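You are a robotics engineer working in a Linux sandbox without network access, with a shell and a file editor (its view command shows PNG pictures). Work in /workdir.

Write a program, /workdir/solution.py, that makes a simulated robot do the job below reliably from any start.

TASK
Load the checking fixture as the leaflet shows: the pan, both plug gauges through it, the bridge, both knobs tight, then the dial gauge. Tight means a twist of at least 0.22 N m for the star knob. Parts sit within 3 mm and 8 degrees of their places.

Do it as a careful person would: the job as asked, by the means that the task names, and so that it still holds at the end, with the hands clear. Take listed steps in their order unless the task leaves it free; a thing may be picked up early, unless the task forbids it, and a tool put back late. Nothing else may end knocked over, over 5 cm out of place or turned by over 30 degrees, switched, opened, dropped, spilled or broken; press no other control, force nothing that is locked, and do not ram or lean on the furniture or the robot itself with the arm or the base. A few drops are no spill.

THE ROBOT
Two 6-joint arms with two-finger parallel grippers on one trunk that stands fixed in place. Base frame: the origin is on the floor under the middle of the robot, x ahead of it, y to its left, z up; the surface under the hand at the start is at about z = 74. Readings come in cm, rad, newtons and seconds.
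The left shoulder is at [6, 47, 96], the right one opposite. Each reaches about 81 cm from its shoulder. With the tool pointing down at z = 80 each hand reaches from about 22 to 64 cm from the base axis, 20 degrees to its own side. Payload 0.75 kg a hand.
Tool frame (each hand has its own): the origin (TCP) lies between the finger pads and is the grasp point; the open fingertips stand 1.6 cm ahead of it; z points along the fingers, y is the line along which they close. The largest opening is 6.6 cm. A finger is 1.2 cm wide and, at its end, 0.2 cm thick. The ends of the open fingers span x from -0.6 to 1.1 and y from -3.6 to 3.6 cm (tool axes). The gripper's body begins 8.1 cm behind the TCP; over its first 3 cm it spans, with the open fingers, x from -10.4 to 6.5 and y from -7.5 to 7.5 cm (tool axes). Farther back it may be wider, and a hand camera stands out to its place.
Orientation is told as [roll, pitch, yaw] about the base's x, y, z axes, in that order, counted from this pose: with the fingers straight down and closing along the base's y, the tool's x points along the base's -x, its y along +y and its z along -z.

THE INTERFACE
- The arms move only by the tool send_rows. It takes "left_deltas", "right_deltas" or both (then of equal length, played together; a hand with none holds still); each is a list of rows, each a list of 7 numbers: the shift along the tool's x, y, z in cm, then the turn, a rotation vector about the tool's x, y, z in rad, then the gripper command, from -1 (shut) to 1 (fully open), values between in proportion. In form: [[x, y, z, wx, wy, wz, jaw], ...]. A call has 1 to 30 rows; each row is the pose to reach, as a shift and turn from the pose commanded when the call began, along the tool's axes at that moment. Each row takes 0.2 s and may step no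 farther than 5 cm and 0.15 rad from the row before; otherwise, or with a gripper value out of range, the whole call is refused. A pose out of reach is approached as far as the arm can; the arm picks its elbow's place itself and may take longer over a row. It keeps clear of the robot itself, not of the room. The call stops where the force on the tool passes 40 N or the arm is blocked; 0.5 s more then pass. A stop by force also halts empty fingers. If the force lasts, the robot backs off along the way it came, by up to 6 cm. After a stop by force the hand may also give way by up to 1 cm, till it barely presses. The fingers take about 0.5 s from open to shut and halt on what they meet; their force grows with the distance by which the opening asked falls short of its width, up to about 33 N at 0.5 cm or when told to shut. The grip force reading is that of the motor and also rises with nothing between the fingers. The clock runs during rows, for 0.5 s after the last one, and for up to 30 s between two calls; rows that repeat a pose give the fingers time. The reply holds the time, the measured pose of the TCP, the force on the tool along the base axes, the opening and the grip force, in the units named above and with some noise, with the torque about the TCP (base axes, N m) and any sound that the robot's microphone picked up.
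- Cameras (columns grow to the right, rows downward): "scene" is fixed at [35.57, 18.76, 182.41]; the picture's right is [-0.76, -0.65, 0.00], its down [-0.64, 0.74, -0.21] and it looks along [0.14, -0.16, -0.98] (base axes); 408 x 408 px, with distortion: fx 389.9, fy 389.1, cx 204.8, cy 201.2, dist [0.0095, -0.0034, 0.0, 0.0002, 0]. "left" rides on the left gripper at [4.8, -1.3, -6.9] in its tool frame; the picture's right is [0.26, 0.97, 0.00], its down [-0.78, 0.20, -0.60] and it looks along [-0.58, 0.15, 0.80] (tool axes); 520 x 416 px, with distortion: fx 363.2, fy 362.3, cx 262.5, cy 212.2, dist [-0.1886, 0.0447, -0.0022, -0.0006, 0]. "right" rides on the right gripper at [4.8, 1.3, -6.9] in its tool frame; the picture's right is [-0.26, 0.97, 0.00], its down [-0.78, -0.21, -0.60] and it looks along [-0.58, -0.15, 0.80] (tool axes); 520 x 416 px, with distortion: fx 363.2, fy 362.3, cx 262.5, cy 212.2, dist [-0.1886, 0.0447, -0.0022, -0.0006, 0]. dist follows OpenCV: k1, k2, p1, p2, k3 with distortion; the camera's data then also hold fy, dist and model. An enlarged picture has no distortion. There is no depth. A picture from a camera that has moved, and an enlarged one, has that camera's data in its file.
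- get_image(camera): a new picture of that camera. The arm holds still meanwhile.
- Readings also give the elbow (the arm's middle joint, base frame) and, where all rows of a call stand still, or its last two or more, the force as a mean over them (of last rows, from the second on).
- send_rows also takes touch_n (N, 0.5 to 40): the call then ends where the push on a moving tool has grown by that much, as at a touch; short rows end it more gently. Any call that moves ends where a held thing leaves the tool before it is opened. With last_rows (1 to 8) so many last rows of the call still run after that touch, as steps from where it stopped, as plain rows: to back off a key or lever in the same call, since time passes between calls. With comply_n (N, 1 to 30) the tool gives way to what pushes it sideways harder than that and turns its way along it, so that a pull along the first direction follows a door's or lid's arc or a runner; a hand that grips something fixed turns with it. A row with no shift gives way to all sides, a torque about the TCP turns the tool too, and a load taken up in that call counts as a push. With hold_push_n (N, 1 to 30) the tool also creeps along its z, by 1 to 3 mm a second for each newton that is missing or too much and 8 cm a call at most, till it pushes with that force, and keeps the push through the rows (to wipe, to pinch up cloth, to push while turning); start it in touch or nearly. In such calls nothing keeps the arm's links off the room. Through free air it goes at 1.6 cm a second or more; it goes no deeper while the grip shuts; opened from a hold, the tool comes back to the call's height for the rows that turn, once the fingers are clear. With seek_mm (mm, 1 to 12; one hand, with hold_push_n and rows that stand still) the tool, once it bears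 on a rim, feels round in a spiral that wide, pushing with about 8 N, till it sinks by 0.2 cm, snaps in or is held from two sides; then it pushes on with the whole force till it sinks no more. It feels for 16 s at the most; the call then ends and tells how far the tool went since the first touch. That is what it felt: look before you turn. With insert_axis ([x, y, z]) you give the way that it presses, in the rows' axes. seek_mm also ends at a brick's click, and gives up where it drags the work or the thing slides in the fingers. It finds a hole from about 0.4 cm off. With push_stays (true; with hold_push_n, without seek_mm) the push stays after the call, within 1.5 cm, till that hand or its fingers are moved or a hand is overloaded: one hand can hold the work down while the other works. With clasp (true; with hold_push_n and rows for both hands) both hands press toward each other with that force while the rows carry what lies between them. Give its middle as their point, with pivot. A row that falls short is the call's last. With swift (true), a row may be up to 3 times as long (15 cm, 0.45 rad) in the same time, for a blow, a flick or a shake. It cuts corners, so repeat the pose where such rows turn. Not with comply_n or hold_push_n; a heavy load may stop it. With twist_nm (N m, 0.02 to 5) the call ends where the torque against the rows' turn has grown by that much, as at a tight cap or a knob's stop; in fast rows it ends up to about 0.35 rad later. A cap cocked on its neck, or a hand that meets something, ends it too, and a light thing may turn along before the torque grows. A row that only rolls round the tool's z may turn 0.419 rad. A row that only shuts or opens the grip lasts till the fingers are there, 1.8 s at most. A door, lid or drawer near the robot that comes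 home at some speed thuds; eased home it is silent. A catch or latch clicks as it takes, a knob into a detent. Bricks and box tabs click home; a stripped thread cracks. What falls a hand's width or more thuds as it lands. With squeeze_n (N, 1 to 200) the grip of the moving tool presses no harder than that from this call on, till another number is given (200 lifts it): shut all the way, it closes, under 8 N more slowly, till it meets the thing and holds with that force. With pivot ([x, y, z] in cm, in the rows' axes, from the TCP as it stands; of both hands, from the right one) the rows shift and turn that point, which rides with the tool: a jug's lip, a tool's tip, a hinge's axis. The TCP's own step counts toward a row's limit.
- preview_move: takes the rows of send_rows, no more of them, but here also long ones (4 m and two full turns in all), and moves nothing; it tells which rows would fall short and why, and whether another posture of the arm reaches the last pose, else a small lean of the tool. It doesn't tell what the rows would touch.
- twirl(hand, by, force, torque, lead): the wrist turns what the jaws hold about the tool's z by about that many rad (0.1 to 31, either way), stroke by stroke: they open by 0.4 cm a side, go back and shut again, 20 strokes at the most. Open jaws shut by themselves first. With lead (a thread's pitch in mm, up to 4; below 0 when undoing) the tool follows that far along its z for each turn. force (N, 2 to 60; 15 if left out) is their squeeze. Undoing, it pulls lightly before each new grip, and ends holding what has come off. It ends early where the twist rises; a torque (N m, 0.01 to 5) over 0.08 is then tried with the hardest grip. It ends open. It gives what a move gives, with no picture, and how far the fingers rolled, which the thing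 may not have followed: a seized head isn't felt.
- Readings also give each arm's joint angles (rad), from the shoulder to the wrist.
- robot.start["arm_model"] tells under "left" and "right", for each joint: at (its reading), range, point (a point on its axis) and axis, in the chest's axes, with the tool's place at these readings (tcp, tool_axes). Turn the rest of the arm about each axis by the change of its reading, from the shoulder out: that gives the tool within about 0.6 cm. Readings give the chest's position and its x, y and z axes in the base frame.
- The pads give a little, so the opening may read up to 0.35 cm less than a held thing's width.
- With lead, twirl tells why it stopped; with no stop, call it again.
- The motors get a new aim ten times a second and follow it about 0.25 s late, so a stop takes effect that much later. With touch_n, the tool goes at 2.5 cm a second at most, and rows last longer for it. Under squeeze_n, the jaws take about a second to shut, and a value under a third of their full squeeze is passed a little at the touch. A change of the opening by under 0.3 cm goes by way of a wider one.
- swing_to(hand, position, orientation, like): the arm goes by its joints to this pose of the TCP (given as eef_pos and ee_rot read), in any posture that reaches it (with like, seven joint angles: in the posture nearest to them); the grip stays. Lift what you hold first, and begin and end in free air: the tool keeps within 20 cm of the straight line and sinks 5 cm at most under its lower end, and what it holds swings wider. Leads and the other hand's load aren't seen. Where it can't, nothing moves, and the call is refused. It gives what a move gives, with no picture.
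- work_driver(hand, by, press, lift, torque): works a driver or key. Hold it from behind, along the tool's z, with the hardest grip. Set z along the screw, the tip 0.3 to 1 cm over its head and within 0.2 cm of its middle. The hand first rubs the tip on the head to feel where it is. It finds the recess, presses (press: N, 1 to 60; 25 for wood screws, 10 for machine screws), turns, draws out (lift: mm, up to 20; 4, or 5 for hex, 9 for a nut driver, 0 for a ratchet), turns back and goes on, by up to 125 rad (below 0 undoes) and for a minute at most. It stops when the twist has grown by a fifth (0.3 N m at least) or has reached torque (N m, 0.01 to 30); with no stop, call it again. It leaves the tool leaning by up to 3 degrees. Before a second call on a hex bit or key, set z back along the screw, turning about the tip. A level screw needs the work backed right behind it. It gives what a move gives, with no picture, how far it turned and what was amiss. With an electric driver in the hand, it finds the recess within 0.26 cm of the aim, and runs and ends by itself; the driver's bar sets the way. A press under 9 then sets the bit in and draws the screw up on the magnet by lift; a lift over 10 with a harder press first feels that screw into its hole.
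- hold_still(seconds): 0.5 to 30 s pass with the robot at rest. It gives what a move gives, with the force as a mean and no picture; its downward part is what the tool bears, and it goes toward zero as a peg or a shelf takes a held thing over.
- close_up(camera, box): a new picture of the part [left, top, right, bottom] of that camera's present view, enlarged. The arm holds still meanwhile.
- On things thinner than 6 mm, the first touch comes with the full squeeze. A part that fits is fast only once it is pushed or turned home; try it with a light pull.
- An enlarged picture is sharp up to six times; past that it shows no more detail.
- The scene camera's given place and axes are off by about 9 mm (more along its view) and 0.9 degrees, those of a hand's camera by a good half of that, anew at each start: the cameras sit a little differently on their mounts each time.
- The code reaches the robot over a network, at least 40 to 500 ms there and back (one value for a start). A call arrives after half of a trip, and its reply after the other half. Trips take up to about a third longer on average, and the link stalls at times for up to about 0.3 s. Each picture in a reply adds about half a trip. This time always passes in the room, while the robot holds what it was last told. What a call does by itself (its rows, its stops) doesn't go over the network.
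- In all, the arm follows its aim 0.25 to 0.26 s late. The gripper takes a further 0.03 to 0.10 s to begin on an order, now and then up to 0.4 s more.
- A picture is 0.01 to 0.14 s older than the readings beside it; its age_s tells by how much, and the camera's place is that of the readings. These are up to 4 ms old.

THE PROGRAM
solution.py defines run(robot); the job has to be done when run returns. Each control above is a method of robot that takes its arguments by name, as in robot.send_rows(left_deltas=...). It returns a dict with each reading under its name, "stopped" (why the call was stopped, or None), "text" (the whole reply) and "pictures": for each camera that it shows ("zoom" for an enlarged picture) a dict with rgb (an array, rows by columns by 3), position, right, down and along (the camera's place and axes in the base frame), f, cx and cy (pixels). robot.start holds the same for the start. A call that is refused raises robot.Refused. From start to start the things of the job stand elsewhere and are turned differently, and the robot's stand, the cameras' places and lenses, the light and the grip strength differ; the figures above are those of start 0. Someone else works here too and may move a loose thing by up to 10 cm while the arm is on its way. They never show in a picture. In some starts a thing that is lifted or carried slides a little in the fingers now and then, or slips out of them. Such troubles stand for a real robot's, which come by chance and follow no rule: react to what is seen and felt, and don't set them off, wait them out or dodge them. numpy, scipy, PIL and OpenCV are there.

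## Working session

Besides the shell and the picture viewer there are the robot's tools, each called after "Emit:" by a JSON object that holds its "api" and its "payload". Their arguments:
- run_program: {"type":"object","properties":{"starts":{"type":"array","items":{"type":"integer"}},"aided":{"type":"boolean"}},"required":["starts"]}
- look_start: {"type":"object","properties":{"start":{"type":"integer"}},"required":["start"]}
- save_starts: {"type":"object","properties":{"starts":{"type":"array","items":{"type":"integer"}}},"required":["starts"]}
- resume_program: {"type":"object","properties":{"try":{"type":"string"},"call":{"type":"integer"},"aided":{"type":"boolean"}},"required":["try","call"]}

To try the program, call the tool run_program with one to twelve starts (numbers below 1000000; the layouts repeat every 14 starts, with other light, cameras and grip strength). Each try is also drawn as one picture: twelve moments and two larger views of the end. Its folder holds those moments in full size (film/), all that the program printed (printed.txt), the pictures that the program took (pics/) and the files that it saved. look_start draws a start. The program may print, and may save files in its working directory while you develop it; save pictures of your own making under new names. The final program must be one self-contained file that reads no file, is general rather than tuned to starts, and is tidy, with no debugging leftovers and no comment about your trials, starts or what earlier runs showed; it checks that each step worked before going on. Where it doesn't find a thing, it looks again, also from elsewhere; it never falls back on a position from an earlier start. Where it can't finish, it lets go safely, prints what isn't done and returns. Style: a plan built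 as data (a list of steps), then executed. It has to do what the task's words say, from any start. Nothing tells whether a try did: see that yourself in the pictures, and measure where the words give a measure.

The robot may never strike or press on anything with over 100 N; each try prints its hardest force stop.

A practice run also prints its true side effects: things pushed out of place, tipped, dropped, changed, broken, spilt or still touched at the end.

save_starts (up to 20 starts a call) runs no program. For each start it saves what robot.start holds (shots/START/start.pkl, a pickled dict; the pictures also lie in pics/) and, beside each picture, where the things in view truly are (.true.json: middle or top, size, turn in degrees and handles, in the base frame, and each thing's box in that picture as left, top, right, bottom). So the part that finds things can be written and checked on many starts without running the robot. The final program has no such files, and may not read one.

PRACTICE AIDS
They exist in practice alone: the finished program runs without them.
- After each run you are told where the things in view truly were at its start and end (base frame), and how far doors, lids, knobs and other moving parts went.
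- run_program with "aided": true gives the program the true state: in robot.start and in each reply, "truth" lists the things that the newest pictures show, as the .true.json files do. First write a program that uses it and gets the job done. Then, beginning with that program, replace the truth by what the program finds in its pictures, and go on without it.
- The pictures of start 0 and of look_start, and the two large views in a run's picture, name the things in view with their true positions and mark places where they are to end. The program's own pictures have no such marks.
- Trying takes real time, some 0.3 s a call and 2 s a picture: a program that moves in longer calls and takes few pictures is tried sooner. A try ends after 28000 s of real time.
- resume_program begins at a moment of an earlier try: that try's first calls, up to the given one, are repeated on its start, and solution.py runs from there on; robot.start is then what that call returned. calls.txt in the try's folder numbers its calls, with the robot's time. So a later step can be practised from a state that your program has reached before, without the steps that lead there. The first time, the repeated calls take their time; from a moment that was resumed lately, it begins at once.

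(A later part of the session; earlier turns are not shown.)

```bash
cd /workdir && cat src/i_work.py
```

```text
# ---------------------------------------------------------------- picking and placing
SWINGS = [0 * EY] + [side * turn for turn in (0.08 * EX, 0.3 * EY, 0.6 * EY, EY) for side in SIDES]    # of a part in the fingers


def top_of(body):
    return apply(body.pose, body.shape.points)[:, 2].max()


class Handler(Cell):
    """Picks parts up and puts them where they belong."""

    def forget(self, part, why):
        self.things.remove(part)
        raise Trouble(f"the {part.kind.name} {why}")

    def nearest_arm(self, point):
        return min(self.arms, key=lambda arm: np.linalg.norm(arm.shoulder - point))

    def close_looks(self, arm, part, toward=None):
        """Views of a part from two sides."""
        other, size, views = self.other(arm), part.shape.radius, []
        if room_between([part], other.bodies(), 18.0) < 18.0:
            self.park(other)
        arm.opening = OPEN
        for _ in range(2):
            if self.go_and_see(arm, part, 0.6 * size + np.array([18, 24]), (40, 55, 70, 85), [v.eye for v in views], toward):
                views.append(self.look(arm, part.middle, 2 * size + 7))
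        return views

    def inspect(self, arm, part, toward=None):
        """Settles where a part lies, from close looks."""
        views = self.close_looks(arm, part, toward)
        if not views:
            self.forget(part, "is out of the hands' sight")
        scene, anchor = self.besides(part), part.kind.cues[0][1]
        spot = apply(part.pose, anchor)
        found = [(refine(part, views, scene, level_ground=part.kind.flat), part.local)]
        for order in (views, views[::-1]):
            if not part.kind.flat or max(score for score, _ in found) < SEEN + 0.1:
                found.append(search(part.kind, order, scene, order[0].project(spot), anchor))
        score, part.local = max(found, key=lambda t: t[0])
        if part.kind.flat:
            found.append((refine(part, views, scene, levels=(2.2, 7)) - 0.06, part.local))
            score, part.local = max(found, key=lambda t: t[0])
        if score < SEEN:
            self.forget(part, "isn't where it was")

    def column(self, arm, goal, point, heights, lever=1.0):
        """Postures that take a point of the tool to these heights above its place at the goal."""
        return [arm.solve(shifted(goal, EZ * h), point, lever=lever) for h in heights]

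    def rise(self, arm, by):
        arm.glide(self.column(arm, arm.tool.pose, PAD, np.linspace(0, by, 6)[1:]), 0.3)

    def check_unmoved(self, arm, part):
        """A last look before the fingers go down."""
        scene = self.besides(part)
        for camera in (arm, None):
            view, twin = self.look(camera, part.middle, 2 * part.shape.radius + 6), Thing(part.kind, part.pose)
            score = refine(twin, [view], scene, levels=(3, 7))
            if score > SEEN - 0.05 and np.linalg.norm(twin.middle - part.middle) < (0.4 if camera else 1.0):
                return
        raise Trouble(f"the {part.kind.name} has moved")

    def take_hold(self, arm, part, goal, width, opening):
        """Lowers the open fingers round a part, and shuts them."""
        clear = top_of(part) - apply(goal, PAD)[2] + 3.2
        arm.opening = min(opening, OPEN)
        self.travel(arm, arm.solve(shifted(goal, EZ * clear), PAD, arm.joints(goal)))
        arm.glide(self.column(arm, goal, PAD, [clear, clear - 1.2]), 0.25)
        arm.rest()
        self.check_unmoved(arm, part)
        arm.glide(self.column(arm, goal, PAD, np.linspace(clear - 1.6, 0.9, 4)), 0.15)
        arm.glide(self.column(arm, goal, PAD, [0.5, 0.1]), 0.08)
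        above = arm.settle(goal, PAD)
        arm.rest()
        if above < 0.5:
            arm.set_jaws(0.0)
        if above >= 0.5 or arm.width < 0.07 or abs(arm.width + 0.1 - width) > 0.6:
            arm.set_jaws(opening)
            self.rise(arm, clear)
            raise Trouble(f"the fingers didn't get hold of the {part.kind.name}")

    def pick(self, route, choice):
        arm, part = self.arms[choice[1]], route.part
        self.take_hold(arm, part, route.tool(choice), route.widths[choice[3]], route.openings[choice])
        closing, ideal = arm.tool.pose[:3, 1], part.pose @ route.hold(choice)
        part.local = turned(part.local, np.cross(ideal[:3, 1], closing), apply(ideal, PAD))
        part.local = shifted(part.local, closing * (closing @ (apply(arm.tool.pose, PAD) - apply(ideal, PAD))))
        part.attach(arm.grip)
        arm.held = part
        self.rise(arm, 4.5)
        self.gauge_grip(arm, None)

    def gauge_grip(self, arm, watcher):
        """Finds how the held part truly sits, seen by its own hand and by a watcher (None: from overhead).

        Tells whether it was made out."""
        part, scene = arm.held, self.things
        arm.rest()
        if arm.width < 0.07:
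            raise Trouble(f"the {part.kind.name} has slipped out")
        reckoned = arm.tool.local
        views = [self.look(arm), self.look(watcher, part.middle - EZ, 2 * part.shape.radius + 6)]
        free = {views[1].camera: (0.1, 0.1, 0.1, 0.003, 0.003, 0.003), arm.tool: (0.05, 0.05, 0.05, 0.002, 0.002, 0.002)}
        ground = [(v, self.fixture) for v in views + [self.look(watcher, self.fixture.middle, 30.0)]] if watcher else []
        if ground:
            fit(ground, scene, free, (8, 4))
        tried = []
        for levels, doubt, turn in [((5,), 0.1, 0 * EY)] + [((1, 2.2, 5), 1.0, turn) for turn in SWINGS]:
            arm.grip.local = pose(rot(turn), PAD)
            for level in levels:
                fit([(v.at_grain(part.kind.grain * level, part.middle), part) for v in views], scene,
                    {arm.grip: doubt * np.array([0.5, 0.1, 0.5, 0.1, 0.3, 0.1])}, (5, 3))
            shift, swing = gap(arm.grip.local, pose(p=PAD))
            tried.append((agreement(views, part, scene) - min(0.1 * shift + 0.4 * swing, 0.1), arm.grip.local))
            if len(tried) > 1 and max(score for score, _ in tried) > SURE - 0.12:
                break
        arm.grip.local = max(tried, key=lambda t: t[0])[1]
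        fit(ground + [(v, part) for v in views], scene, free | {arm.grip: (0.1, 0.1, 0.1, 0.02, 0.02, 0.02)}, (4, 3))
        made_out = agreement(views, part, scene) > SEEN + min(0.3 * gap(arm.grip.local, np.eye(4))[1], 0.1)
        if made_out:
            part.attach(None)
        arm.tool.local, arm.grip.local = reckoned, pose(p=PAD)
        part.attach(arm.grip)
        return made_out

    def press_down(self, arm, goal, point, entry, lever):
        """Lowers a held part step by step, feeling round where it bears on something too soon.

        Returns how far above its goal it comes to rest."""
        def height():
            return (apply(arm.tool.pose, point) - apply(goal, point))[2]
        start, lowest, stalls, extra = arm.q, height(), 0, np.zeros(6)
        while lowest > -0.15 and stalls < (2 if lowest < 0.2 else 18 if entry else 4):
            spiral = 0.05 * np.sqrt(max(stalls - 2, 0)) * np.array([np.cos(1.2 * stalls), np.sin(1.2 * stalls), np.sin(0.8 * stalls)])
            aim = shifted(goal, [*spiral[:2], np.clip(height() - 0.3 * (stalls == 0), 0, entry)])
            q = arm.solve(turned(aim, EZ * spiral[2] / max(lever, 2), apply(aim, point)), point, lever=lever)
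            extra = np.clip(0.7 * extra + 0.5 * (q - arm.q), -0.012, 0.012) * arm.WRIST * (stalls > 0)
            q[:3] = start[0], arm.raised(arm.q, -min(0.22 + 0.12 * stalls, 0.55))[1], start[2]
            if not arm.urge(q + extra, np.eye(6)[1] + 0.6 * arm.WRIST):
                break
            stalls, lowest = (0, height()) if height() < lowest - 0.1 else (stalls + 1, lowest)
        return height()

    def release(self, arm, opening):
        part = arm.held
        arm.rest()
        part.attach(None)
        arm.held = None
        arm.set_jaws(opening)
        self.rise(arm, top_of(part) - apply(arm.tool.pose, PAD)[2] + 3.2)

    def post_watcher(self, arm, eyes):
        """Sets the other hand to watch a held part from the side, if it can, but not from where these eyes are."""
        across = unit(np.cross(arm.tool.pose[:3, 1], EZ))
        eyes = eyes + [arm.held.middle + side * across + 0.3 * EZ for side in SIDES]
        try:
            return self.other(arm) if self.go_and_see(self.other(arm), arm.held, (30, 38, 46), (18, 30, 45), eyes, room=8.0) else None
        except Trouble:
            return None

    def bring(self, arm, seat, aside):
        """Carries the held part over its next place, and makes sure of how it sits in the hand.

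        Returns the part's pose at that place, whether that is its seat, how far the jaws may open there, and who watches."""
        part, handling, last, eyes = arm.held, HANDLING[arm.held.kind], None, []
        for _ in range(6):
            route = Route(self, part, seat, aside or len(eyes) > 2)
            choice = route.first()
            if choice is None:
                raise Trouble(f"there is no way on with the {part.kind.name} as it is held")
            final, goal = choice[0] == 0, route.tool(choice)
            target, entry = goal @ inv(arm.tool.pose) @ part.pose, handling.entry * final
            if last is not None and gap(target, last)[0] < 1.0 and gap(target, last)[1] < 0.6:
                return target, final, route.openings[choice], watcher
            hover = entry + 2.6 + 0.2 * part.shape.radius
            self.travel(arm, arm.solve(shifted(goal, EZ * hover), PAD, arm.joints(shifted(goal, EZ * entry))))
            watcher = self.post_watcher(arm, eyes) if final else None
            last = target
            if not self.gauge_grip(arm, watcher) and final:
                last, eyes = None, eyes + [self.other(arm).camera.pose[:3, 3]]
        raise Trouble(f"the {part.kind.name} doesn't stay put in the hand")

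    def put(self, arm, seat, aside):
        """Puts the held part into its seat, or down for another grip. Tells whether it went to the seat."""
        part, handling = arm.held, HANDLING[arm.held.kind]
        target, final, opening, watcher = self.bring(arm, seat, aside)
        entry, lever, free = handling.entry * final, handling.lever, True

        def at_entry():
            inside = inv(arm.tool.pose) @ part.pose
            return shifted(target, EZ * entry) @ inv(inside), inside[:3, 3]

        def askew():
            goal, point = at_entry()
            off = rotvec(arm.tool_at(arm.solve(goal, point, lever=lever))[:3, :3] @ goal[:3, :3].T)
            return np.linalg.norm(off * [1, 1, lever > 1])

        for turn in range(6):
            if free:
                goal, point = at_entry()
                if askew() > 0.012:
                    arm.glide([arm.solve(shifted(goal, EZ * 2.4), point, arm.joints(goal))], 0.3)
                arm.glide(self.column(arm, goal, point, [2.0, 1.0], lever), 0.15)
                if final and self.gauge_grip(arm, watcher) and askew() > 0.05 + 0.03 * turn:
                    continue
                arm.trim(*at_entry(), 0.12 if final else 0.3, lever)
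            goal, point = at_entry()
            above = self.press_down(arm, shifted(goal, -EZ * entry), point, entry, lever)
            if above < 0.42 * entry or not final:
                self.release(arm, opening)
                if final:
                    self.locate(part, target, [arm, None] + [watcher] * bool(watcher))
                return final
            self.rise(arm, entry + 2.0 - above)
            self.gauge_grip(arm, watcher)
            free = part.lowest > target[2, 3] + entry
        if not free:
            self.release(arm, opening)
        raise Trouble(f"the {part.kind.name} won't go in")

    def locate(self, part, target, cameras):
        """Finds a part anew near its target: with the cameras as they stand, else by going closer."""
        views, scene = [self.look(camera, part.middle, 2 * part.shape.radius + 5) for camera in cameras], self.besides(part)
        found = [(refine(part, views, scene, levels=(2.2, 4, 7)) - 0.08, part.local)]
        part.local = target
        found.append((refine(part, views, scene, levels=(7,), doubt=0.05), part.local))
        score, part.local = max(found, key=lambda t: t[0])
        if score < SEEN:
            self.inspect(self.nearest_arm(part.middle), part)

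    # parts that can't be picked up where they lie
    def slides(self, part, walls, turns, offsets, holds):
        """How a part could slide so that one of its holds comes into the open and nearer to an arm, best first.

        Each slide is a way, how far beside the part's middle it is pushed, and a length."""
        def slid(way, offset, length):
            spread = part.shape.radius / 2
            rate = length / (spread ** 2 + offset ** 2)
            return Body(part.shape, shifted(turned(part.pose, -EZ * rate * offset, part.middle), way * rate * spread ** 2 + 0.3 * EZ))

        def ease(body):
            points = apply(body.pose, holds)
            free = np.min([b.shape.distance(apply(inv(b.pose), points)) for b in walls], 0)
            far = np.min([np.linalg.norm((points - arm.shoulder)[:, :2], axis=1) for arm in self.arms], 0)
            return (np.minimum(free, 4.5) - 0.4 * np.maximum(far - 54, 0)).max()
        lying, found = slid(EX, 0, 0), []
        tight, here = room_between([lying], walls, 0.3) - 0.2, ease(lying)
        for way, offset in product(unit(turns[:, :3, 0] * [1, 1, 0]), offsets):
            for length in np.arange(2, 10 + part.shape.radius * (offset == 0), 2):
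                body = slid(way, offset, length)
                if room_between([body], walls, 0.3) < tight:
                    break
                found.append((ease(body) - here - 0.08 * length, way, offset, length))
        return [move for gain, *move in sorted(found, key=lambda p: -p[0]) if gain > 0.3]

    def free_line(self, arm, lines, costs, opening, part, walls):
        """Which line of tool poses is the easiest of those that keep the hand off the walls and begin clear of a part."""
        costs = costs + arm.strain(lines).max(1)
        for i in np.argsort(costs)[:min(np.isfinite(costs).sum(), 40)]:
            hands = (fingers_of(Body(None, tool), opening) + arm.bulk(Body(None, tool)) for tool in lines[i])
            if all(room_between(hand, walls + [part, Body(BENCH)] * (k == 0), 0.15) >= 0.15 for k, hand in enumerate(hands)):
                return lines[i]
        return None

    def drag(self, part, walls):
        """Slides a part over the bench, held wherever it can be. Tells whether there was a way to."""
        handling = HANDLING[part.kind]
        grips, widths, costs = (np.array(column) for column in zip(*handling.drags))
        tools, opening = (part.pose @ handling.alike[:, None] @ grips).reshape(-1, 1, 4, 4), widths[0] + 1.2
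        for (way, _, length), arm in product(self.slides(part, walls, part.pose @ spins(36), [0], [part.shape.centre]), self.arms):
            steps = np.array([pose(p=way * s) for s in np.linspace(0, length, 8)])
            line = self.free_line(arm, steps @ tools, np.tile(costs, len(handling.alike)), opening, part, walls)
            if line is not None:
                self.take_hold(arm, part, line[0], widths[0], opening)
                part.attach(arm.grip)
                arm.held = part
                try:
                    arm.glide(arm.joints(steps[1:] @ shifted(arm.tool.pose, 0.2 * EZ)), 0.12)
                finally:
                    self.release(arm, opening)
                    part.local = pose(frame(EZ, part.pose[:3, 1]), [*part.pose[:2, 3], TABLE])
                return True
        return False

    def shove(self, part, walls):
        """Pushes a part over the bench with shut fingers. Tells whether there was a way to."""
        tips = np.array([0.3, 0, 1.6])
        hands = np.array([s @ grip_at(0 * EZ, EY, lean) @ pose(p=PAD - tips) for s in spins(24) for lean in range(-56, 57, 8)])
        offsets = part.shape.radius * np.array([0, 0.4, -0.4, 0.8, -0.8] if part.kind.flat else [0])
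        holds = [part.shape.centre] + [apply(grip, PAD) for grip, _, _ in HANDLING[part.kind].drags[::20]]
        slides = self.slides(part, walls, part.pose @ spins(4) if part.kind.flat else spins(36), offsets, holds)
        for (way, offset, length), height, arm in product(slides, (part.lowest + 0.7, top_of(part) - 0.9), self.arms):
            through = part.middle + offset * np.cross(EZ, way)
            behind = 30 - cast([part], through - 30 * way, way[None])[0][0]
            if not np.isfinite(behind):
                continue
            touch = (through - way * behind) * [1, 1, 0] + EZ * height
            steps = np.array([[pose(p=touch + way * s) for s in np.linspace(-run_up, min(length, 10) - 0.4, 6)] for run_up in (1.2, 2.2)])
            line = self.free_line(arm, (steps @ hands[:, None, None]).reshape(-1, 6, 4, 4), hands[:, 2, 2].repeat(2), 0.0, part, walls)
            if line is not None:
                arm.opening = 0.0
                self.travel(arm, arm.solve(shifted(line[0], 7 * EZ), tips, arm.joints(line[0])))
                self.check_unmoved(arm, part)
                arm.glide(self.column(arm, line[0], tips, [5, 3, 1.5, 0.3]), 0.15)
                arm.settle(line[0], tips)
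                self.things.remove(part)
                arm.glide(arm.joints(line), 0.1)
                self.rise(arm, 7.0)
                return True
        return False
```

```bash
cd /workdir && cat src/j_job.py; cat b.sh; cat dev/hook.py; cat exp/main.py; cat dev/off.py; cat dev/sm.sh dev/cl.sh dev/t7.py dev/sub.py
```

```text
# ---------------------------------------------------------------- the job
class Seat:
    """Where in the fixture a kind of part goes."""

    def __init__(self, kind, at):
        self.kind, self.at = kind, np.array(at)


THREAD = 0.7                        # a knob slips onto its stud until this much of the way is left to screw
LEAD = 0.125 / (2 * np.pi)          # and then sinks this much for each rad
TWIST = 0.28                        # N m that a knob has to hold against, with a margin over what is asked
KNOB_FOOT = BUSH_TOP + 2.8 + BRIDGE_TOP
SEATS = {"pan": Seat(PAN, (0, 0, BUSH_TOP)),
         "round plug": Seat(ROUND_PLUG, (*ROUND_AT, BUSH_TOP + PAN_FLOOR - 1.2)),
         "square plug": Seat(SQUARE_PLUG, (*SQUARE_AT, BUSH_TOP + PAN_FLOOR - 1.2)),
         "bridge": Seat(BRIDGE, (0, 0, BUSH_TOP + 2.8)),
         "left knob": Seat(KNOB, (0, STUD_Y, KNOB_FOOT + THREAD)),
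         "right knob": Seat(KNOB, (0, -STUD_Y, KNOB_FOOT + THREAD)),
         "dial": Seat(DIAL, (0, 0, KNOB_FOOT - 3.78))}
TIPS = np.array([0.0, 0.0, 0.9])    # where a knob's grip sits between the fingers while they turn it


class Job(Handler):
    def __init__(self, robot):
        super().__init__(robot)
        self.seated = {}

    def seat(self, name):
        return self.fixture.pose @ pose(p=SEATS[name].at)

    def loose(self, kinds=LOOSE):
        return [t for t in self.besides(*self.seated.values()) if t.kind in kinds]

    def cost(self, part, name, aside=False):
        route = Route(self, part, self.seat(name), aside)
        route.first()
        return route.total

    def first_seat(self, part):
        return next(name for name, seat in SEATS.items() if seat.kind is part.kind and name not in self.seated)

    def sits(self, part, name):
        """Whether a part, as last seen, is in a seat."""
        seat = self.seat(name)
        return (np.linalg.norm(part.middle - apply(seat, part.shape.centre)) < 0.3
                and min(gap(part.pose, seat @ turn)[1] for turn in HANDLING[part.kind].alike) < 0.13)

    def move(self, part, name, aside=False):
        """Takes a part one grip farther on its way. Tells whether that put it into its seat."""
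        seat, arm = self.seat(name), next((arm for arm in self.arms if arm.held is part), None)
        if arm is None:
            route = Route(self, part, seat, aside)
            choice = route.first()
            arm = self.arms[choice[1]] if choice else self.nearest_arm(part.middle)
            self.inspect(arm, part, arm.joints(route.tool(choice)) if choice else None)
            if self.sits(part, name):
                return True
            route = Route(self, part, seat, aside)
            choice = route.first()
            if choice is None:
                self.make_room(part)
                raise Trouble(f"the {part.kind.name} was hemmed in")
            arm = self.arms[choice[1]]
            self.pick(route, choice)
        return self.put(arm, seat, aside) and self.sits(part, name)

    def make_room(self, part):
        """Takes the nearest loose thing away from a part that can't be gripped, or else slides the part clear."""
        near = {t: room_between([part], [t], 4.0) for t in self.loose() if t is not part}
        for other in sorted(near, key=near.get):
            if near[other] < 4.0 and np.isfinite(self.cost(other, self.first_seat(other), aside=True)):
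                self.move(other, self.first_seat(other), aside=True)
                return
        walls = [b for b in self.obstacles(part) if b.shape is not BENCH]
        if not (HANDLING[part.kind].drags and self.drag(part, walls) or self.shove(part, walls)):
            raise Trouble(f"there is no way to take the {part.kind.name}")

    def free_hands(self, keep=None):
        """Sets down what the hands hold, except for one kind of part."""
        for arm in self.arms:
            if arm.held and arm.held.kind is not keep:
                self.move(arm.held, self.first_seat(arm.held), aside=True)

    def fetch_early(self):
        """Brings into the open each part that the loaded fixture would put out of easy reach."""
        self.free_hands()
        if self.missing():
            self.survey()
        lying, later = {part: part.local for part in self.loose()}, {}
        for name, seat in SEATS.items():
            costs = {part: self.cost(part, name) for part in self.loose([seat.kind]) if part not in later}
            part = min(costs, key=costs.get)
            later[part], part.local = (name, costs[part]), self.seat(name)
        for part, local in lying.items():
            part.local = local
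        for part, (name, cost) in later.items():
            if cost > 2.5 and self.cost(part, name, aside=True) <= cost - 1.0:
                self.move(part, name, aside=True)

    def install(self, name):
        """Takes a part to its seat, in as many grips as that takes, and sees that it sits there."""
        kind = SEATS[name].kind
        self.free_hands(keep=kind)
        for _ in range(6):
            if not self.loose([kind]):
                self.survey([kind])
            parts = [arm.held for arm in self.arms if arm.held] or self.loose([kind])
            part = parts[0] if len(parts) == 1 else min(parts, key=lambda p: self.cost(p, name))
            if self.move(part, name):
                self.seated[name] = part
                return
        raise Trouble(f"the {kind.name} gets no nearer to its seat")

    # the knobs
    def stroke(self, centre):
        """The longest turn that a hand can give a knob: the arm, its tool's poses on the way, and the turn's axis in the tool."""
        options, around = [], spins(72, -4 * np.pi)
        for arm in self.arms:
            inward = np.cross(unit((centre - arm.shoulder) * [1, 1, 0]), EZ)
            for tip, lean in [(t, 0) for t in range(9)] + [(6, l * i) for l in range(12, 49, 4) for i in SIDES]:
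                grip = grip_at(0 * EZ, EY, lean)[:3, :3]
                tools = pose(rot(inward * np.radians(tip)), centre) @ around @ pose(grip, -grip @ TIPS)
                strain, q = arm.strain(tools), arm.joints(tools)
                runs, count = ndimage.label(np.isfinite(strain[1:] + strain[:-1]) & (np.abs(np.diff(q, axis=0)).max(1) < 0.5))
                if count:
                    run = np.nonzero(runs == np.bincount(runs)[1:].argmax() + 1)[0][1:]
                    merit = np.log(len(run) + 0.01) - tip / 30 - abs(lean) / 45 - 0.8 * strain[run].max(initial=0)
                    options.append((merit, arm, tools[run], grip.T @ -EZ))
        obstacles = [b for b in self.obstacles() if b not in self.seated.values() and b is not self.fixture]
        for _, arm, tools, axis in sorted(options, key=lambda o: -o[0]):
            if len(tools) > 3 and all(self.room(arm, q, obstacles, 1.0) >= 1.0 for q in arm.joints(tools[::2])):
                return arm, tools, axis
        raise Trouble("no hand has room to turn the knob")

    def turn_knob(self, arm, tools, axis, left, tight):
        """Turns a knob stroke by stroke till what is left of its way is gone; if it is to be tight, till it holds twice.

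        Returns how much of the way is then left, and whether it got done."""
        span, rolls, held = (len(tools) - 1) * np.pi / 18, axis[2] > 0.999, 0
        for _ in range(80):
            arm.settle(shifted(tools[0], EZ * max(left, 0)), TIPS, 0.2)
            arm.rest()
            arm.set_jaws(0.0)
            if not 2.7 < arm.width < 3.6 or left < -0.4:
                break
            near = held or tight and left < span * LEAD
            pace = 0.08 if near else 0.35 if rolls else 0.11
            before, turn = arm.q[5], min(span, 28 * pace, np.inf if tight else max(left / LEAD, pace))
            aims = arm.spin(axis, TIPS, turn, pace)
            roll = aims[-1, 5] - arm.aim[5]
            arm.play(aims, twist_nm=TWIST)
            left -= LEAD * turn * (np.clip((arm.q[5] - before) / roll, 0, 1) if arm.stop else 1)
            held = held + 1 if "torque" in arm.stop or near and arm.twist > 1.5 * TWIST else 0
            arm.rest()
            arm.set_jaws(5.6)
            if held > 1 or not tight and left < 0.01:
                return left, True
            if rolls:
                arm.play([arm.aim + np.eye(6)[5] * (arm.joints(tools[0])[5] - arm.q[5])] * 2)
            else:
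                path = arm.joints(pose(p=EZ * (max(left, 0) + 0.3)) @ tools)
                arm.glide(path[np.abs(path[:, 5] - arm.q[5]).argmin()::-1], 0.9)
        arm.set_jaws(5.6)
        return left, False

    def way_left(self, arm, name):
        """How far above the bridge a knob is seen to stand on its stud; None if it isn't made out there."""
        knob = self.seated[name]
        views, scene, found = self.close_looks(arm, knob), self.besides(knob), []
        for drop, turn in product(np.linspace(0, THREAD, 3), spins(3, np.pi / 3)):
            twin = Thing(KNOB, shifted(self.seat(name), -EZ * drop) @ turn)
            found.append((refine(twin, views, scene, levels=(2.2, 7), doubt=0.3) if views else 0.0, twin))
        score, twin = max(found, key=lambda t: t[0])
        off = twin.middle - apply(self.seat(name), twin.shape.centre)
        return off[2] + THREAD if score > SEEN and np.hypot(*off[:2]) < 0.4 else None

    def screw(self, name, tight):
        """Runs a knob down its stud as far as the bridge, and perhaps on till it is tight."""
        if name not in self.seated:
            self.install(name)
        knob, down = self.seated[name], shifted(self.seat(name), -EZ * THREAD)
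        left = knob.pose[2, 3] - down[2, 3]
        left = THREAD if left > THREAD - 0.2 else max(left, 0.0)
        arm, tools, axis = self.stroke(down[:3, 3] + EZ * (1.45 + left))
        self.park(self.other(arm))
        arm.opening = 5.6
        self.travel(arm, arm.solve(shifted(tools[0], EZ * 4.0), TIPS, arm.joints(tools[0])))
        arm.glide(self.column(arm, tools[0], TIPS, [3.0, 2.0, 1.0, 0.3]), 0.15)
        left, done = self.turn_knob(arm, pose(p=-EZ * left) @ tools, axis, left, tight)
        knob.local = shifted(down, EZ * max(left, 0))
        self.rise(arm, 4.0)
        seen = self.way_left(arm, name)
        if seen is None and not done:
            del self.seated[name]
            self.forget(knob, "is off its stud")
        left = left if seen is None else seen
        if left > 0.25:
            knob.local = shifted(down, EZ * left)
            raise Trouble(f"the {name} isn't down on the bridge yet")
        if not done:
            raise Trouble(f"the {name} still turns")

    # the end
    def withdraw(self):
        for arm in self.arms:
            self.park(arm)

    def look_over(self):
        """Takes the hands away, and sees from overhead that every part is still in its seat."""
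        self.withdraw()
        view = self.look(None, self.fixture.middle, 30.0)
        for name, part in self.seated.items():
            if refine(Thing(part.kind, part.pose), [view], self.besides(part), levels=(3, 7), doubt=0.2) < SEEN / 2:
                raise Trouble(f"the {name} isn't seen in its seat")

    def recover(self):
        """After a trouble: a part that has left the fingers has to be found anew."""
        for arm in self.arms:
            if arm.held:
                arm.rest()
                if arm.width < 0.07:
                    self.things.remove(arm.held)
                    arm.held = None

    def attempt(self, action, *args, tries=8):
        """Does a step, taking it up again after each trouble. Tells whether it got done."""
        for _ in range(tries):
            try:
                self.recover()
                action(self, *args)
                return True
            except (Trouble, self.robot.Refused) as trouble:
                print("Trying again:", trouble)
        return False


PLAN = [
    ("find the fixture", Job.find_fixture),
    ("calibrate the left arm", Job.calibrate, "left"),
    ("calibrate the right arm", Job.calibrate, "right"),
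    ("get all parts within reach", Job.fetch_early),
    ("seat the pan", Job.install, "pan"),
    ("put the round plug gauge through the pan", Job.install, "round plug"),
    ("put the square plug gauge through the pan", Job.install, "square plug"),
    ("lay the bridge over the studs", Job.install, "bridge"),
    ("put the left knob on its stud", Job.install, "left knob"),
    ("run the left knob down", Job.screw, "left knob", False),
    ("put the right knob on its stud", Job.install, "right knob"),
    ("tighten the right knob", Job.screw, "right knob", True),
    ("tighten the left knob", Job.screw, "left knob", True),
    ("stand the dial gauge in the bridge", Job.install, "dial"),
    ("check the loaded fixture", Job.look_over),
]


def run(robot):
    job = Job(robot)
    for number, (_, action, *args) in enumerate(PLAN):
        if not job.attempt(action, *args):
            job.attempt(Job.free_hands, tries=3)
            job.attempt(Job.withdraw, tries=2)
            print("Not done:", "; ".join(step[0] for step in PLAN[number:]))
            return
    print("The fixture is loaded.")
#!/bin/bash
# dev build: b.sh [main]
cd /workdir; cat src/*.py dev/hook.py ${1:-exp/main.py} > solution.py; python3 -m py_compile solution.py && OMP_NUM_THREADS=1 python3 -c "import solution"


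# ================= dev hooks (not part of the final program)
import pickle, time, os, io, glob, traceback, sys
np.set_printoptions(precision=2, suppress=True, linewidth=200)
cv2.setNumThreads(1)
G = globals()
class Spy:
    def __init__(s, robot):
        s._r, s.start, s.Refused, s.n, s.t = robot, robot.start, robot.Refused, 0, robot.start.get('time_s', 0)
        s.calls = open('calls_dev.txt', 'w', buffering=1); s.last = robot.start
    def __getattr__(s, name):
        f = getattr(s._r, name)
        def g(**kw):
            s.n += 1
            r = f(**kw)
            if 'time_s' in r and 'left_eef_pos' in r:
                s.t = r['time_s']; s.last = r
                h = kw.get('hand') or ('left' if 'left_deltas' in kw else 'right')
                s.calls.write(f"{s.n} {s.t} {name} {h} n{len(kw.get(h+'_deltas',[]))} p{r[h+'_eef_pos']} F{r[h+'_wrist_force']} T{r[h+'_wrist_torque']} w{r[h+'_gripper_width']} g{r[h+'_grip_force']} q{r[h+'_joint angles']}\n")
                extra = [l for l in r['text'].split('\n') if not l.startswith(('time_s', 'left_', 'right_', 'chest', 'left joints allow', 'right joints allow', 'stops so far', 'stopped in'))]
                if extra or r['stopped'] and 'torque grew' not in r['stopped']: log('  !', name, r['stopped'], extra)
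            return r
        return g
SPY = None; LOGF = None; PIC = [0]
def log(*a):
    print(f'[{SPY.n} {SPY.t:.0f}s]', *a, file=LOGF)
def overlay(view, bodies, scene):
    im = (255 * (view.rgb / 255.) ** .75).astype(np.uint8)
    for b in bodies:
        e = Edges(view, b, scene)
        if not len(e.uv): continue
        e.search(4); w = e.match(2.0)[2]
        for p, k in zip(e.uv, w):
            cv2.circle(im, tuple(np.round(p * 16).astype(int).tolist()), 14, (0, 255, 255) if k > .3 else (255, 0, 0), -1, cv2.LINE_AA, 4)
    out = np.zeros((416, im.shape[1], 3), np.uint8); out[:im.shape[0]] = im[:416]
    return out
def shot(tag, views, bodies, scene):
    os.makedirs('dbg', exist_ok=True)
    cv2.imwrite(f'dbg/{SPY.n:04d}_{tag}.jpg', np.hstack([overlay(v, bodies, scene) for v in views])[:, :, ::-1], [1, 90])
class P(pickle.Pickler):
    def persistent_id(s, o):
        if isinstance(o, Spy): return 'SPY'
        return NAMES.get(id(o))
class U(pickle.Unpickler):
    def persistent_load(s, n): return eval(n, G)
NAMES = {}
for _k, _v in list(G.items()):
    if isinstance(_v, (Shape, Kind)) or (isinstance(_v, type) and _v.__module__ == Body.__module__ and _k[0] != '_'):
        NAMES[id(_v)] = _k
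        if isinstance(_v, Kind): NAMES[id(_v.shape)] = _k + '.shape'
for _k in SIDES: NAMES[id(FINGERS[_k])] = f'FINGERS[{_k}]'
View.__getstate__ = lambda s: (cv2.imencode('.jpg', s.rgb, [1, 97, cv2.IMWRITE_JPEG_SAMPLING_FACTOR, cv2.IMWRITE_JPEG_SAMPLING_FACTOR_444])[1], s.f, s.centre, s.camera, s.tint, s.arms)
View.__setstate__ = lambda s, st: View.__init__(s, st[0] if st[0].ndim == 3 else cv2.imdecode(st[0], 1), *st[1:])
def dump(name, obj):
    os.makedirs('dbg', exist_ok=True)
    with open(f'dbg/{name}.pkl', 'wb') as f: P(f).dump(obj)
def key_of(r): return '_'.join(f'{x:.0f}' for x in (r['time_s'], *r['left_eef_pos'], *r['right_eef_pos']))
def checkpoint(cell, tag):
    cell.arms[0].rest()
    dump(f'ck_{SPY.n:04d}', (cell, SPY.n, {k: SPY.last[k] for k in ('time_s', 'left_eef_pos', 'right_eef_pos')}))
    log('CHECKPOINT', tag)
def restore():
    cell, SPY.n, _ = U(open(open('/workdir/dev/resume.txt').read().strip(), 'rb')).load()
    log('resumed', _, {k: SPY.start[k] for k in _})
    return cell
def desc(b):
    t = b.pose
    return f'{b.kind.name[:6]} {b.middle} tilt {np.degrees(np.arccos(np.clip(t[2,2],-1,1))):.1f}'
def tw(t):
    x = twist(t); return f'{x[:3]*10}mm {np.degrees(x[3:])}deg'
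def after(cls, name):
    def deco(h):
        f = getattr(cls, name)
        def g(self, *a, **k):
            it = h(self, *a, **k); next(it)
            try: r = f(self, *a, **k)
            except Trouble:
                LAST['draw'] = False
                if name in ('inspect', 'check_unmoved'): shot('FAIL' + name, LOOKS[-2:], [a[1]], self.things); log('fail', name, desc(a[1]), LAST.get('score'))
                raise
            try: it.send(r)
            except StopIteration: pass
            return r
        setattr(cls, name, g)
    return deco
@after(Cell, 'find')
def _(c, kind, ov, arm=None):
    r = yield
    log('find', kind.name, desc(c.things[-1]) if r else 'NONE')
@after(Cell, 'sight')
def _(c, arm, rough):
    r = yield
    if not r: log('sight failed', arm.name)
@after(Cell, 'calibrate')
def _(c, hand):
    yield
    arm = c.arms[HANDS.index(hand)]
    res = np.array([twist(inv(seen) @ (arm.mount if q is None else arm.tool_at(q + arm.offsets) @ arm.mount)) for q, seen, w in arm.sightings])
    chi = [float(np.square(w @ r).sum().round()) * (-1 if q is None else 1) for r, (q, _, w) in zip(res, arm.sightings)]
    e = arm.errors; log('calibrated', arm.name, 'base', e[:3], np.degrees(e[3:6]), 'off', np.degrees(e[6:12]), 'mount', e[12:15], np.degrees(e[15:]), 'chi', chi)
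@after(Handler, 'inspect')
def _(c, arm, part, toward=None):
    b = part.middle
    yield
    views = LOOKS[-2:]
    log('inspect', arm.name, desc(part), 'moved', part.middle - b, f'low {part.lowest - TABLE:.2f} score {agreement(views, part, c.things):.2f}')
    shot('inspect', views, [part], c.things)
@after(Route, 'first')
def _(r):
    yield
    def d(x):
        T = r.tool(x); g = r.grips[x[3]]
        return f'{HANDS[x[1]][0]}@{x[0] if x[0] < r.source else "s" + str(x[0] - r.source)}({T[0,3]:.0f},{T[1,3]:.0f}) lean{np.degrees(np.arccos(np.clip(-T[2,2],-1,1))):.0f} a{np.degrees(np.arccos(np.clip(-g[2,2],-1,1))):.0f} o{r.openings[x]-r.widths[x[3]]:.1f} c{r.costs[x]:.1f}'
    log('route', r.part.kind.name[:6], f'{r.total:.1f}', ' > '.join(map(d, r.easiest()[1])))
@after(Handler, 'pick')
def _(c, route, choice):
    yield
    log('picked', route.part.kind.name, 'width', c.arms[choice[1]].width, 'of', route.widths[choice[3]])
LOOKS = []; LAST = {}
@after(Handler, 'check_unmoved')
def _(*a):
    yield
@after(Cell, 'look')
def _(c, *a, **k):
    v = yield
    LOOKS.append(v); del LOOKS[:-3]
    if LAST.get('keep'):
        f = io.BytesIO(); P(f).dump((c, LOOKS, LAST['keep'][-1])); LAST['state'] = f.getvalue()
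def keeper(name):
    f = getattr(Handler, name)
    def g(c, *a):
        LAST.setdefault('keep', []).append(a); LAST['state'] = None
        try: return f(c, *a)
        finally:
            LAST['keep'].pop()
            if LAST['state'] and LOGF is not sys.stdout: os.makedirs('dbg', exist_ok=True); open(f'dbg/{SPY.n:04d}_{name}.pkl', 'wb').write(LAST['state'])
            LAST['state'] = None
    setattr(Handler, name, g)
for _n in ('gauge_grip', 'locate', 'inspect', 'check_unmoved'): keeper(_n)
_agreement = agreement
def agreement(views, body, scene):
    s = _agreement(views, body, scene); LAST['score'] = s
    if LAST.get('draw'): LAST['im'] = [overlay(v, [body], scene) for v in views]
    return s
def save(tag, ims):
    os.makedirs('dbg', exist_ok=True); cv2.imwrite(f'dbg/{SPY.n:04d}_{tag}.jpg', np.hstack(ims)[:, :, ::-1], [1, 90])
@after(Handler, 'gauge_grip')
def _(c, arm, watcher):
    part = arm.held; b = inv(arm.grip.pose) @ part.pose; LAST['draw'] = True
    ok = yield
    LAST['draw'] = False
    log('gauge', 'W' if watcher else 'S', desc(part), f"score {LAST['score']:.2f}", 'change', tw(inv(arm.grip.pose) @ part.pose @ inv(b)) if ok else 'REJECTED')
    save('gauge', LAST['im'])
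@after(Handler, 'locate')
def _(c, part, target, cams):
    b = part.middle
    yield
    log('located', desc(part), 'in fixture', apply(inv(c.fixture.pose), part.pose[:3, 3]), 'moved', part.middle - b, f"score {LAST['score']:.2f}")
    shot('locate', LOOKS[-len(cams):], [part], c.things)
@after(Arm, 'settle')
def _(arm, goal, point, within=0):
    n = SPY.n
    yield
    log('settle', SPY.n - n, (apply(arm.tool.pose, point) - apply(goal, point)) * 10)
SCREW = []
@after(Job, 'screw')
def _(c, name, tight):
    SCREW[:] = [c, name]
    yield
    SCREW.clear()
@after(Job, 'way_left')
def _(c, arm, name):
    r = yield
    k = c.seated[name]
    log('way_left', name, r, 'reckoned', k.pose[2, 3] - c.seat(name)[2, 3] + THREAD); shot('wayleft', LOOKS[-2:], [k], c.things); dump(f'{SPY.n:04d}_wayleft', (c, LOOKS, (arm, name)))
@after(Job, 'turn_knob')
def _(c, arm, tools, axis, left, tight):
    TURNS[:] = ['']
    r = yield
    log('turned', r, TURNS.pop())
TURNS = []
@after(Job, 'look_over')
def _(c):
    yield
    log('look_over', {n: round(refine(Thing(p.kind, p.pose), LOOKS[-1:], c.besides(p), levels=(3, 7), doubt=0.2), 2) for n, p in c.seated.items()}); shot('over', LOOKS[-1:], list(c.seated.values()), c.things); dump('over', (c, LOOKS))
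@after(Arm, 'play')
def _(arm, aims, **k):
    q0, w0 = arm.q, arm.width
    r = yield
    if TURNS and 'twist_nm' in k:
        TURNS[0] += f" {np.degrees(abs(arm.q[5] - q0[5])):.0f}:{arm.twist * 100:.0f}{'T' if 'torque' in arm.stop else 'X' if arm.stop else ''}" + (f'(w{arm.width})' if arm.width < 3 else '')
@after(Job, 'stroke')
def _(c, centre):
    arm, tools, axis = yield
    log('stroke', arm.name, (len(tools) - 1) * 10, axis, 'lean', np.degrees(np.arccos(-tools[[0, len(tools) // 2, -1], 2, 2])))
@after(Job, 'sits')
def _(c, part, name, lower=0.0):
    r = yield
    d = part.middle - apply(c.seat(name), part.shape.centre) + EZ * lower
    if np.linalg.norm(d) < 3: log('sits', name, r, d * 10)
_print = print
def print(*a, **k):
    if 'file' in k or LOGF is None or LOGF is sys.stdout: return _print(*a, **k)
    log('PRINT', *a)
@after(Arm, 'trim')
def _(arm, goal, point, within, lever=1.0):
    n = SPY.n
    yield
    q = arm.q.copy(); q[1] = arm.solve(goal, point, lever=lever)[1]; t = arm.tool_at(q)
    log('trim', SPY.n - n, 'calls; miss', (apply(t, point) - apply(goal, point)) * 10, np.degrees(rotvec(t[:3, :3] @ goal[:3, :3].T)), f'above {(apply(arm.tool.pose, point) - apply(goal, point))[2]:.2f}')
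@after(Handler, 'press_down')
def _(c, arm, goal, point, entry, lever):
    n = SPY.n; PRESS[:] = [goal, point]
    r = yield
    PRESS.clear(); log('press', SPY.n - n, f'calls; above {r:.2f} off', (apply(arm.tool.pose, point) - apply(goal, point)) * 10, np.degrees(rotvec(arm.tool.pose[:3, :3] @ goal[:3, :3].T)), 'F', SPY.last[arm.name + '_wrist_force'])
@after(Arm, 'follow')
def _(arm, path):
    q0 = arm.q
    yield
    SPY.calls.write(f'     moved {np.degrees(path[-1] - q0)} miss {np.degrees(arm.q - path[-1])} lag {np.degrees(arm.reading - arm.aim)}\n')
PRESS = []
@after(Arm, 'urge')
def _(arm, q, moving):
    q0 = arm.q
    yield
    SPY.calls.write(f'     urged {np.degrees(q - q0)} went {np.degrees(arm.q - q0)} lag {np.degrees(arm.reading - arm.aim)}\n')
    if PRESS:
        goal, point = PRESS
        SPY.calls.write(f"     P {SPY.n} {(apply(arm.tool.pose, point) - apply(goal, point)) * 10} {np.degrees(rotvec(arm.tool.pose[:3, :3] @ goal[:3, :3].T))} Fz {SPY.last[arm.name + '_wrist_force'][2]}\n")
def truth(name):
    return [(t['centre'], t['yaw'], t['tilt']) + tuple((k, v) for k, v in t.items() if k not in ('name', 'centre', 'yaw', 'tilt', 'size', 'box', 'foot_top_z')) for t in SPY.last.get('truth', []) if name in t['name']]
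def start_dev(robot):
    global SPY, LOGF
    SPY = Spy(robot); LOGF = open('log.txt', 'w', buffering=1)
    return SPY
def run(robot):
    spy=start_dev(robot)
    try:
        if robot.start['time_s']>1: job=restore()
        else: job=Job(spy); job.step=0
        while job.step<len(PLAN):
            title,action,*args=PLAN[job.step]; log('STEP',title)
            if not job.attempt(getattr(Job,action.__name__),*args):
                job.attempt(Job.free_hands, tries=3); job.attempt(Job.withdraw, tries=2)
                log('NOT DONE',title); _print('NOT DONE',title); return
            job.step+=1
            if job.step>2: checkpoint(job,title)
        log('ALL DONE'); _print('ALL DONE')
    except Exception:
        log(traceback.format_exc()); _print('CRASH')
import sys; sys.path.insert(0,'/workdir/dev')
from util import *

for f in sorted(glob.glob('/workdir/src/*.py'))+['/workdir/dev/hook.py']: exec(compile(open(f).read(),f,'exec'))
_src=open('/workdir/dev/shapefit.py').read()
exec(_src[_src.index('from scipy.spatial import cKD'):].replace('def overlay','def overlay2'))
class _S: n=0; t=0
SPY=_S(); LOGF=sys.stdout
def ld(p): return U(open('/workdir/runs/'+p,'rb')).load()
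#!/bin/bash
# sm.sh RUN : summary of troubles
for d in /workdir/runs/$1_*; do echo "== $(basename $d)"; grep -E "PRINT|  ! |REJECTED|NONE|sight failed|Error|DONE$2" $d/log.txt | grep -v "stops so far: [0-9]*, the hardest at [0-9.]* N'\]$" | sed 's/PRINT Trying again: //; s/; the commanded pose.*//' | cut -c1-${W:-170} | awk '{k=$0; sub(/^\[[^]]*\]/,"",k); if(k==p){n++}else{if(n)print "   x"n+1; n=0; print}; p=k} END{if(n)print "   x"n+1}' | head -${H:-14}; done
#!/bin/bash
# cl.sh RUN from to
awk -v a=$2 -v b=$3 '/^[0-9]/{n=$1} n>=a && n<=b' /workdir/runs/$1/calls_dev.txt | grep -v "^     P" | sed 's/send_rows //; s/, 0.0, /, /; s/, / /g; s/  */ /g' | cut -c1-${W:-170}
from off import *
import json
def pic(run,n):
    p=json.load(open(f'/workdir/runs/{run}/pics/{n}.json')); p['rgb']=cv2.imread(f'/workdir/runs/{run}/pics/{n}.png')[:,:,::-1].copy(); return p
s=pic('015_start29','000_scene'); print({k:v for k,v in s.items() if k!='rgb'}); tint=tint_of(s); print(tint)
p=pic('015_start29','008_zoom')
v=View(p['rgb'],p['f'],(p['cx']-.5,p['cy']-.5),Body(None,camera_pose(s)),tint)
uv=clues(v,[], 'blue',7.0,3); print(uv)
sc,t=search(FIXTURE,[v],[],v.size/2,(0,0,2)); print(sc,t)
a=Thing(FIXTURE,t); b=Thing(FIXTURE,pose(p=(52,-1,74))); im0=overlay(v,[b],[]); print(refine(b,[v],[],level_ground=True),b.pose)
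cv2.imwrite('t.png',np.hstack([overlay(v,[a],[]),im0,overlay(v,[b],[])])[:,:,::-1])
def sub(f,a,b,n=1):
    f='/workdir/'+f; s=open(f).read(); assert a in s,(f,a); open(f,'w').write(s.replace(a,b) if n==0 else s.replace(a,b,n))
def cut(f,a,b,new):
    f='/workdir/'+f; s=open(f).read(); i=s.index(a); j=s.index(b,i) if b else len(s); open(f,'w').write(s[:i]+new+s[j:])
```

```bash
cd /workdir && cat dev/util.py | head -80; ls runs | tail -30; ls runs/015_start29 runs/015_start29/pics | head -60; ls shots; du -sh runs; df -h . | tail -1
```

```text
import pickle, numpy as np, cv2, glob, sys
np.set_printoptions(precision=3,suppress=True,linewidth=170)
def load(run): return pickle.load(open(f'/workdir/runs/{run}/log.pkl','rb'))
def tile(ims,cols,sc=1.0,out='/workdir/dev/t.png',labels=None):
    h=max(i.shape[0] for i in ims); w=max(i.shape[1] for i in ims)
    rows=(len(ims)+cols-1)//cols; H,W=int(h*sc),int(w*sc)
    M=np.zeros((rows*H,cols*W,3),np.uint8)
    for k,i in enumerate(ims):
        if i.ndim==2: i=np.dstack([i]*3)
        i=cv2.resize(np.ascontiguousarray(i).astype(np.uint8),(int(i.shape[1]*sc),int(i.shape[0]*sc)),interpolation=cv2.INTER_CUBIC if sc>1 else cv2.INTER_AREA)
        cv2.putText(i,str(labels[k] if labels else k),(3,14),0,0.45,(255,255,0),1)
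        M[(k//cols)*H:(k//cols)*H+i.shape[0],(k%cols)*W:(k%cols)*W+i.shape[1]]=i
    cv2.imwrite(out,M[:,:,::-1])
def bright(i,g=0.6): return (255*(i/255.)**g).astype(np.uint8)
def gn(f,x,it=5,scale=None,nprior=0):
    x=np.array(x,float)
    for _ in range(it):
        r=f(x)
        if _<3: J=np.column_stack([(f(x+1e-5*e)-r)/1e-5 for e in np.eye(len(x))])
        w=np.ones(len(r))
        if scale and _>0: w[:len(r)-nprior]=1/np.sqrt(1+(r[:len(r)-nprior]/scale)**2)
        x=x-np.linalg.solve(J.T@(J*w[:,None]),J.T@(r*w))
    return x
010_start18
011_start18
012_start1
012_start11
012_start18
012_start20
013_start1
013_start3
013_start6
013_start8
014_start13
014_start14
014_start18
014_start2
014_start21
014_start25
014_start5
014_start9
015_start18
015_start2
015_start21
015_start29
015_start31
015_start33
015_start34
015_start36
015_start38
015_start40
015_start42
015_start5
runs/015_start29:
calls.txt
calls_dev.txt
film
film.png
log.txt
pics
printed.txt
solution.py

runs/015_start29/pics:
000_left.json
000_left.png
000_right.json
000_right.png
000_scene.json
000_scene.png
007_zoom.json
007_zoom.png
008_zoom.json
008_zoom.png
009_zoom.json
009_zoom.png
010_zoom.json
010_zoom.png
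011_zoom.json
011_zoom.png
012_zoom.json
012_zoom.png
014_zoom.json
014_zoom.png
015_zoom.json
015_zoom.png
016_zoom.json
016_zoom.png
017_zoom.json
017_zoom.png
018_zoom.json
018_zoom.png
020_zoom.json
020_zoom.png
021_zoom.json
021_zoom.png
022_zoom.json
022_zoom.png
023_zoom.json
023_zoom.png
024_zoom.json
024_zoom.png
0
1
10
11
12
13
2
3
4
5
6
7
8
9
2.1G	runs
/dev/vda        252G  3.8G   78G   5% /
```

```bash
cd /workdir && W=200 H=30 dev/sm.sh 015
```

```text
== 015_start18
[87 188s]   ! send_rows None ['right hand out of reach, approached as far as the arm can: row 1 (row 1: joint 2 at its end (1 is at the shoulder); short by 0.7 cm and 0.0 rad)']
[90 192s] the fingers didn't get hold of the star knob
   x2
[131 287s]   ! send_rows None ['right hand out of reach, approached as far as the arm can: row 1 (row 1: joint 2 at its end (1 is at the shoulder); short by 0.6 cm and 0.0 rad)']
[134 292s] the fingers didn't get hold of the star knob
   x6
[243 540s] NOT DONE get all parts within reach
== 015_start2
[261 390s] the bridge has moved
[861 1361s] the square plug isn't seen in its seat
   x8
[868 1361s] NOT DONE check the loaded fixture
== 015_start21
[125 249s] the bridge was hemmed in
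   x4
[814 1575s] the square plug isn't seen in its seat
   x8
[821 1575s] NOT DONE check the loaded fixture
== 015_start29
[6 12s] find fixture NONE
[6 12s] can't find the fixture
[8 12s] find fixture NONE
[8 12s] can't find the fixture
[10 12s] find fixture NONE
[10 12s] can't find the fixture
[12 12s] find fixture NONE
[12 12s] can't find the fixture
[14 12s] find fixture NONE
[14 12s] can't find the fixture
[16 12s] find fixture NONE
[16 12s] can't find the fixture
[18 12s] find fixture NONE
[18 12s] can't find the fixture
[20 12s] find fixture NONE
[20 12s] can't find the fixture
[20 12s] NOT DONE find the fixture
== 015_start31
[754 1350s] the square plug isn't seen in its seat
   x8
[761 1350s] NOT DONE check the loaded fixture
== 015_start33
[85 193s] the round plug gauge isn't where it was
   x3
[117 328s] the bridge was hemmed in
[349 660s] gauge S bridge [27.05  6.77 79.56] tilt 0.2 score 0.20 change REJECTED
[856 1496s] the bridge isn't seen in its seat
   x8
[863 1496s] NOT DONE check the loaded fixture
== 015_start34
[575 917s] the right knob still turns
[733 1158s] ALL DONE
== 015_start36
[459 908s]   ! send_rows stopped in row 8 (right hand): the held thing left the tool
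[459 908s] the right arm was stopped on its way
[469 909s] find star knob NONE
[624 1240s] the right knob still turns
   x2
[668 1313s]   ! send_rows stopped in row 1 (right hand): the held thing left the tool
[689 1343s] the right knob still turns
[706 1372s]   ! send_rows stopped in row 2 (right hand): the held thing left the tool
[716 1388s] the right knob still turns
[769 1492s] the left knob still turns
[872 1668s] ALL DONE
== 015_start38
[376 632s] the star knob has moved
[382 643s] the star knob isn't where it was
[532 910s] find star knob NONE
   x2
[687 1193s] the right knob still turns
[809 1401s] the bridge isn't seen in its seat
   x8
[816 1401s] NOT DONE check the loaded fixture
== 015_start40
[73 193s] the round plug gauge isn't where it was
   x2
[83 237s] find round plug gauge NONE
[94 296s] the round plug gauge isn't where it was
   x6
[141 560s] NOT DONE get all parts within reach
== 015_start42
[449 732s]   ! send_rows stopped in row 5 (left hand): the held thing left the tool
[461 746s]   ! send_rows stopped in row 6 (left hand): the held thing left the tool
[485 780s]   ! send_rows stopped in row 3 (left hand): the held thing left the tool
[509 818s]   ! send_rows stopped in row 15 (left hand): the held thing left the tool
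[914 1542s] the bridge isn't seen in its seat
   x8
[921 1542s] NOT DONE check the loaded fixture
== 015_start5
[90 174s] the fingers didn't get hold of the round plug gauge
[141 280s] the bridge was hemmed in
[851 1447s] ALL DONE
```

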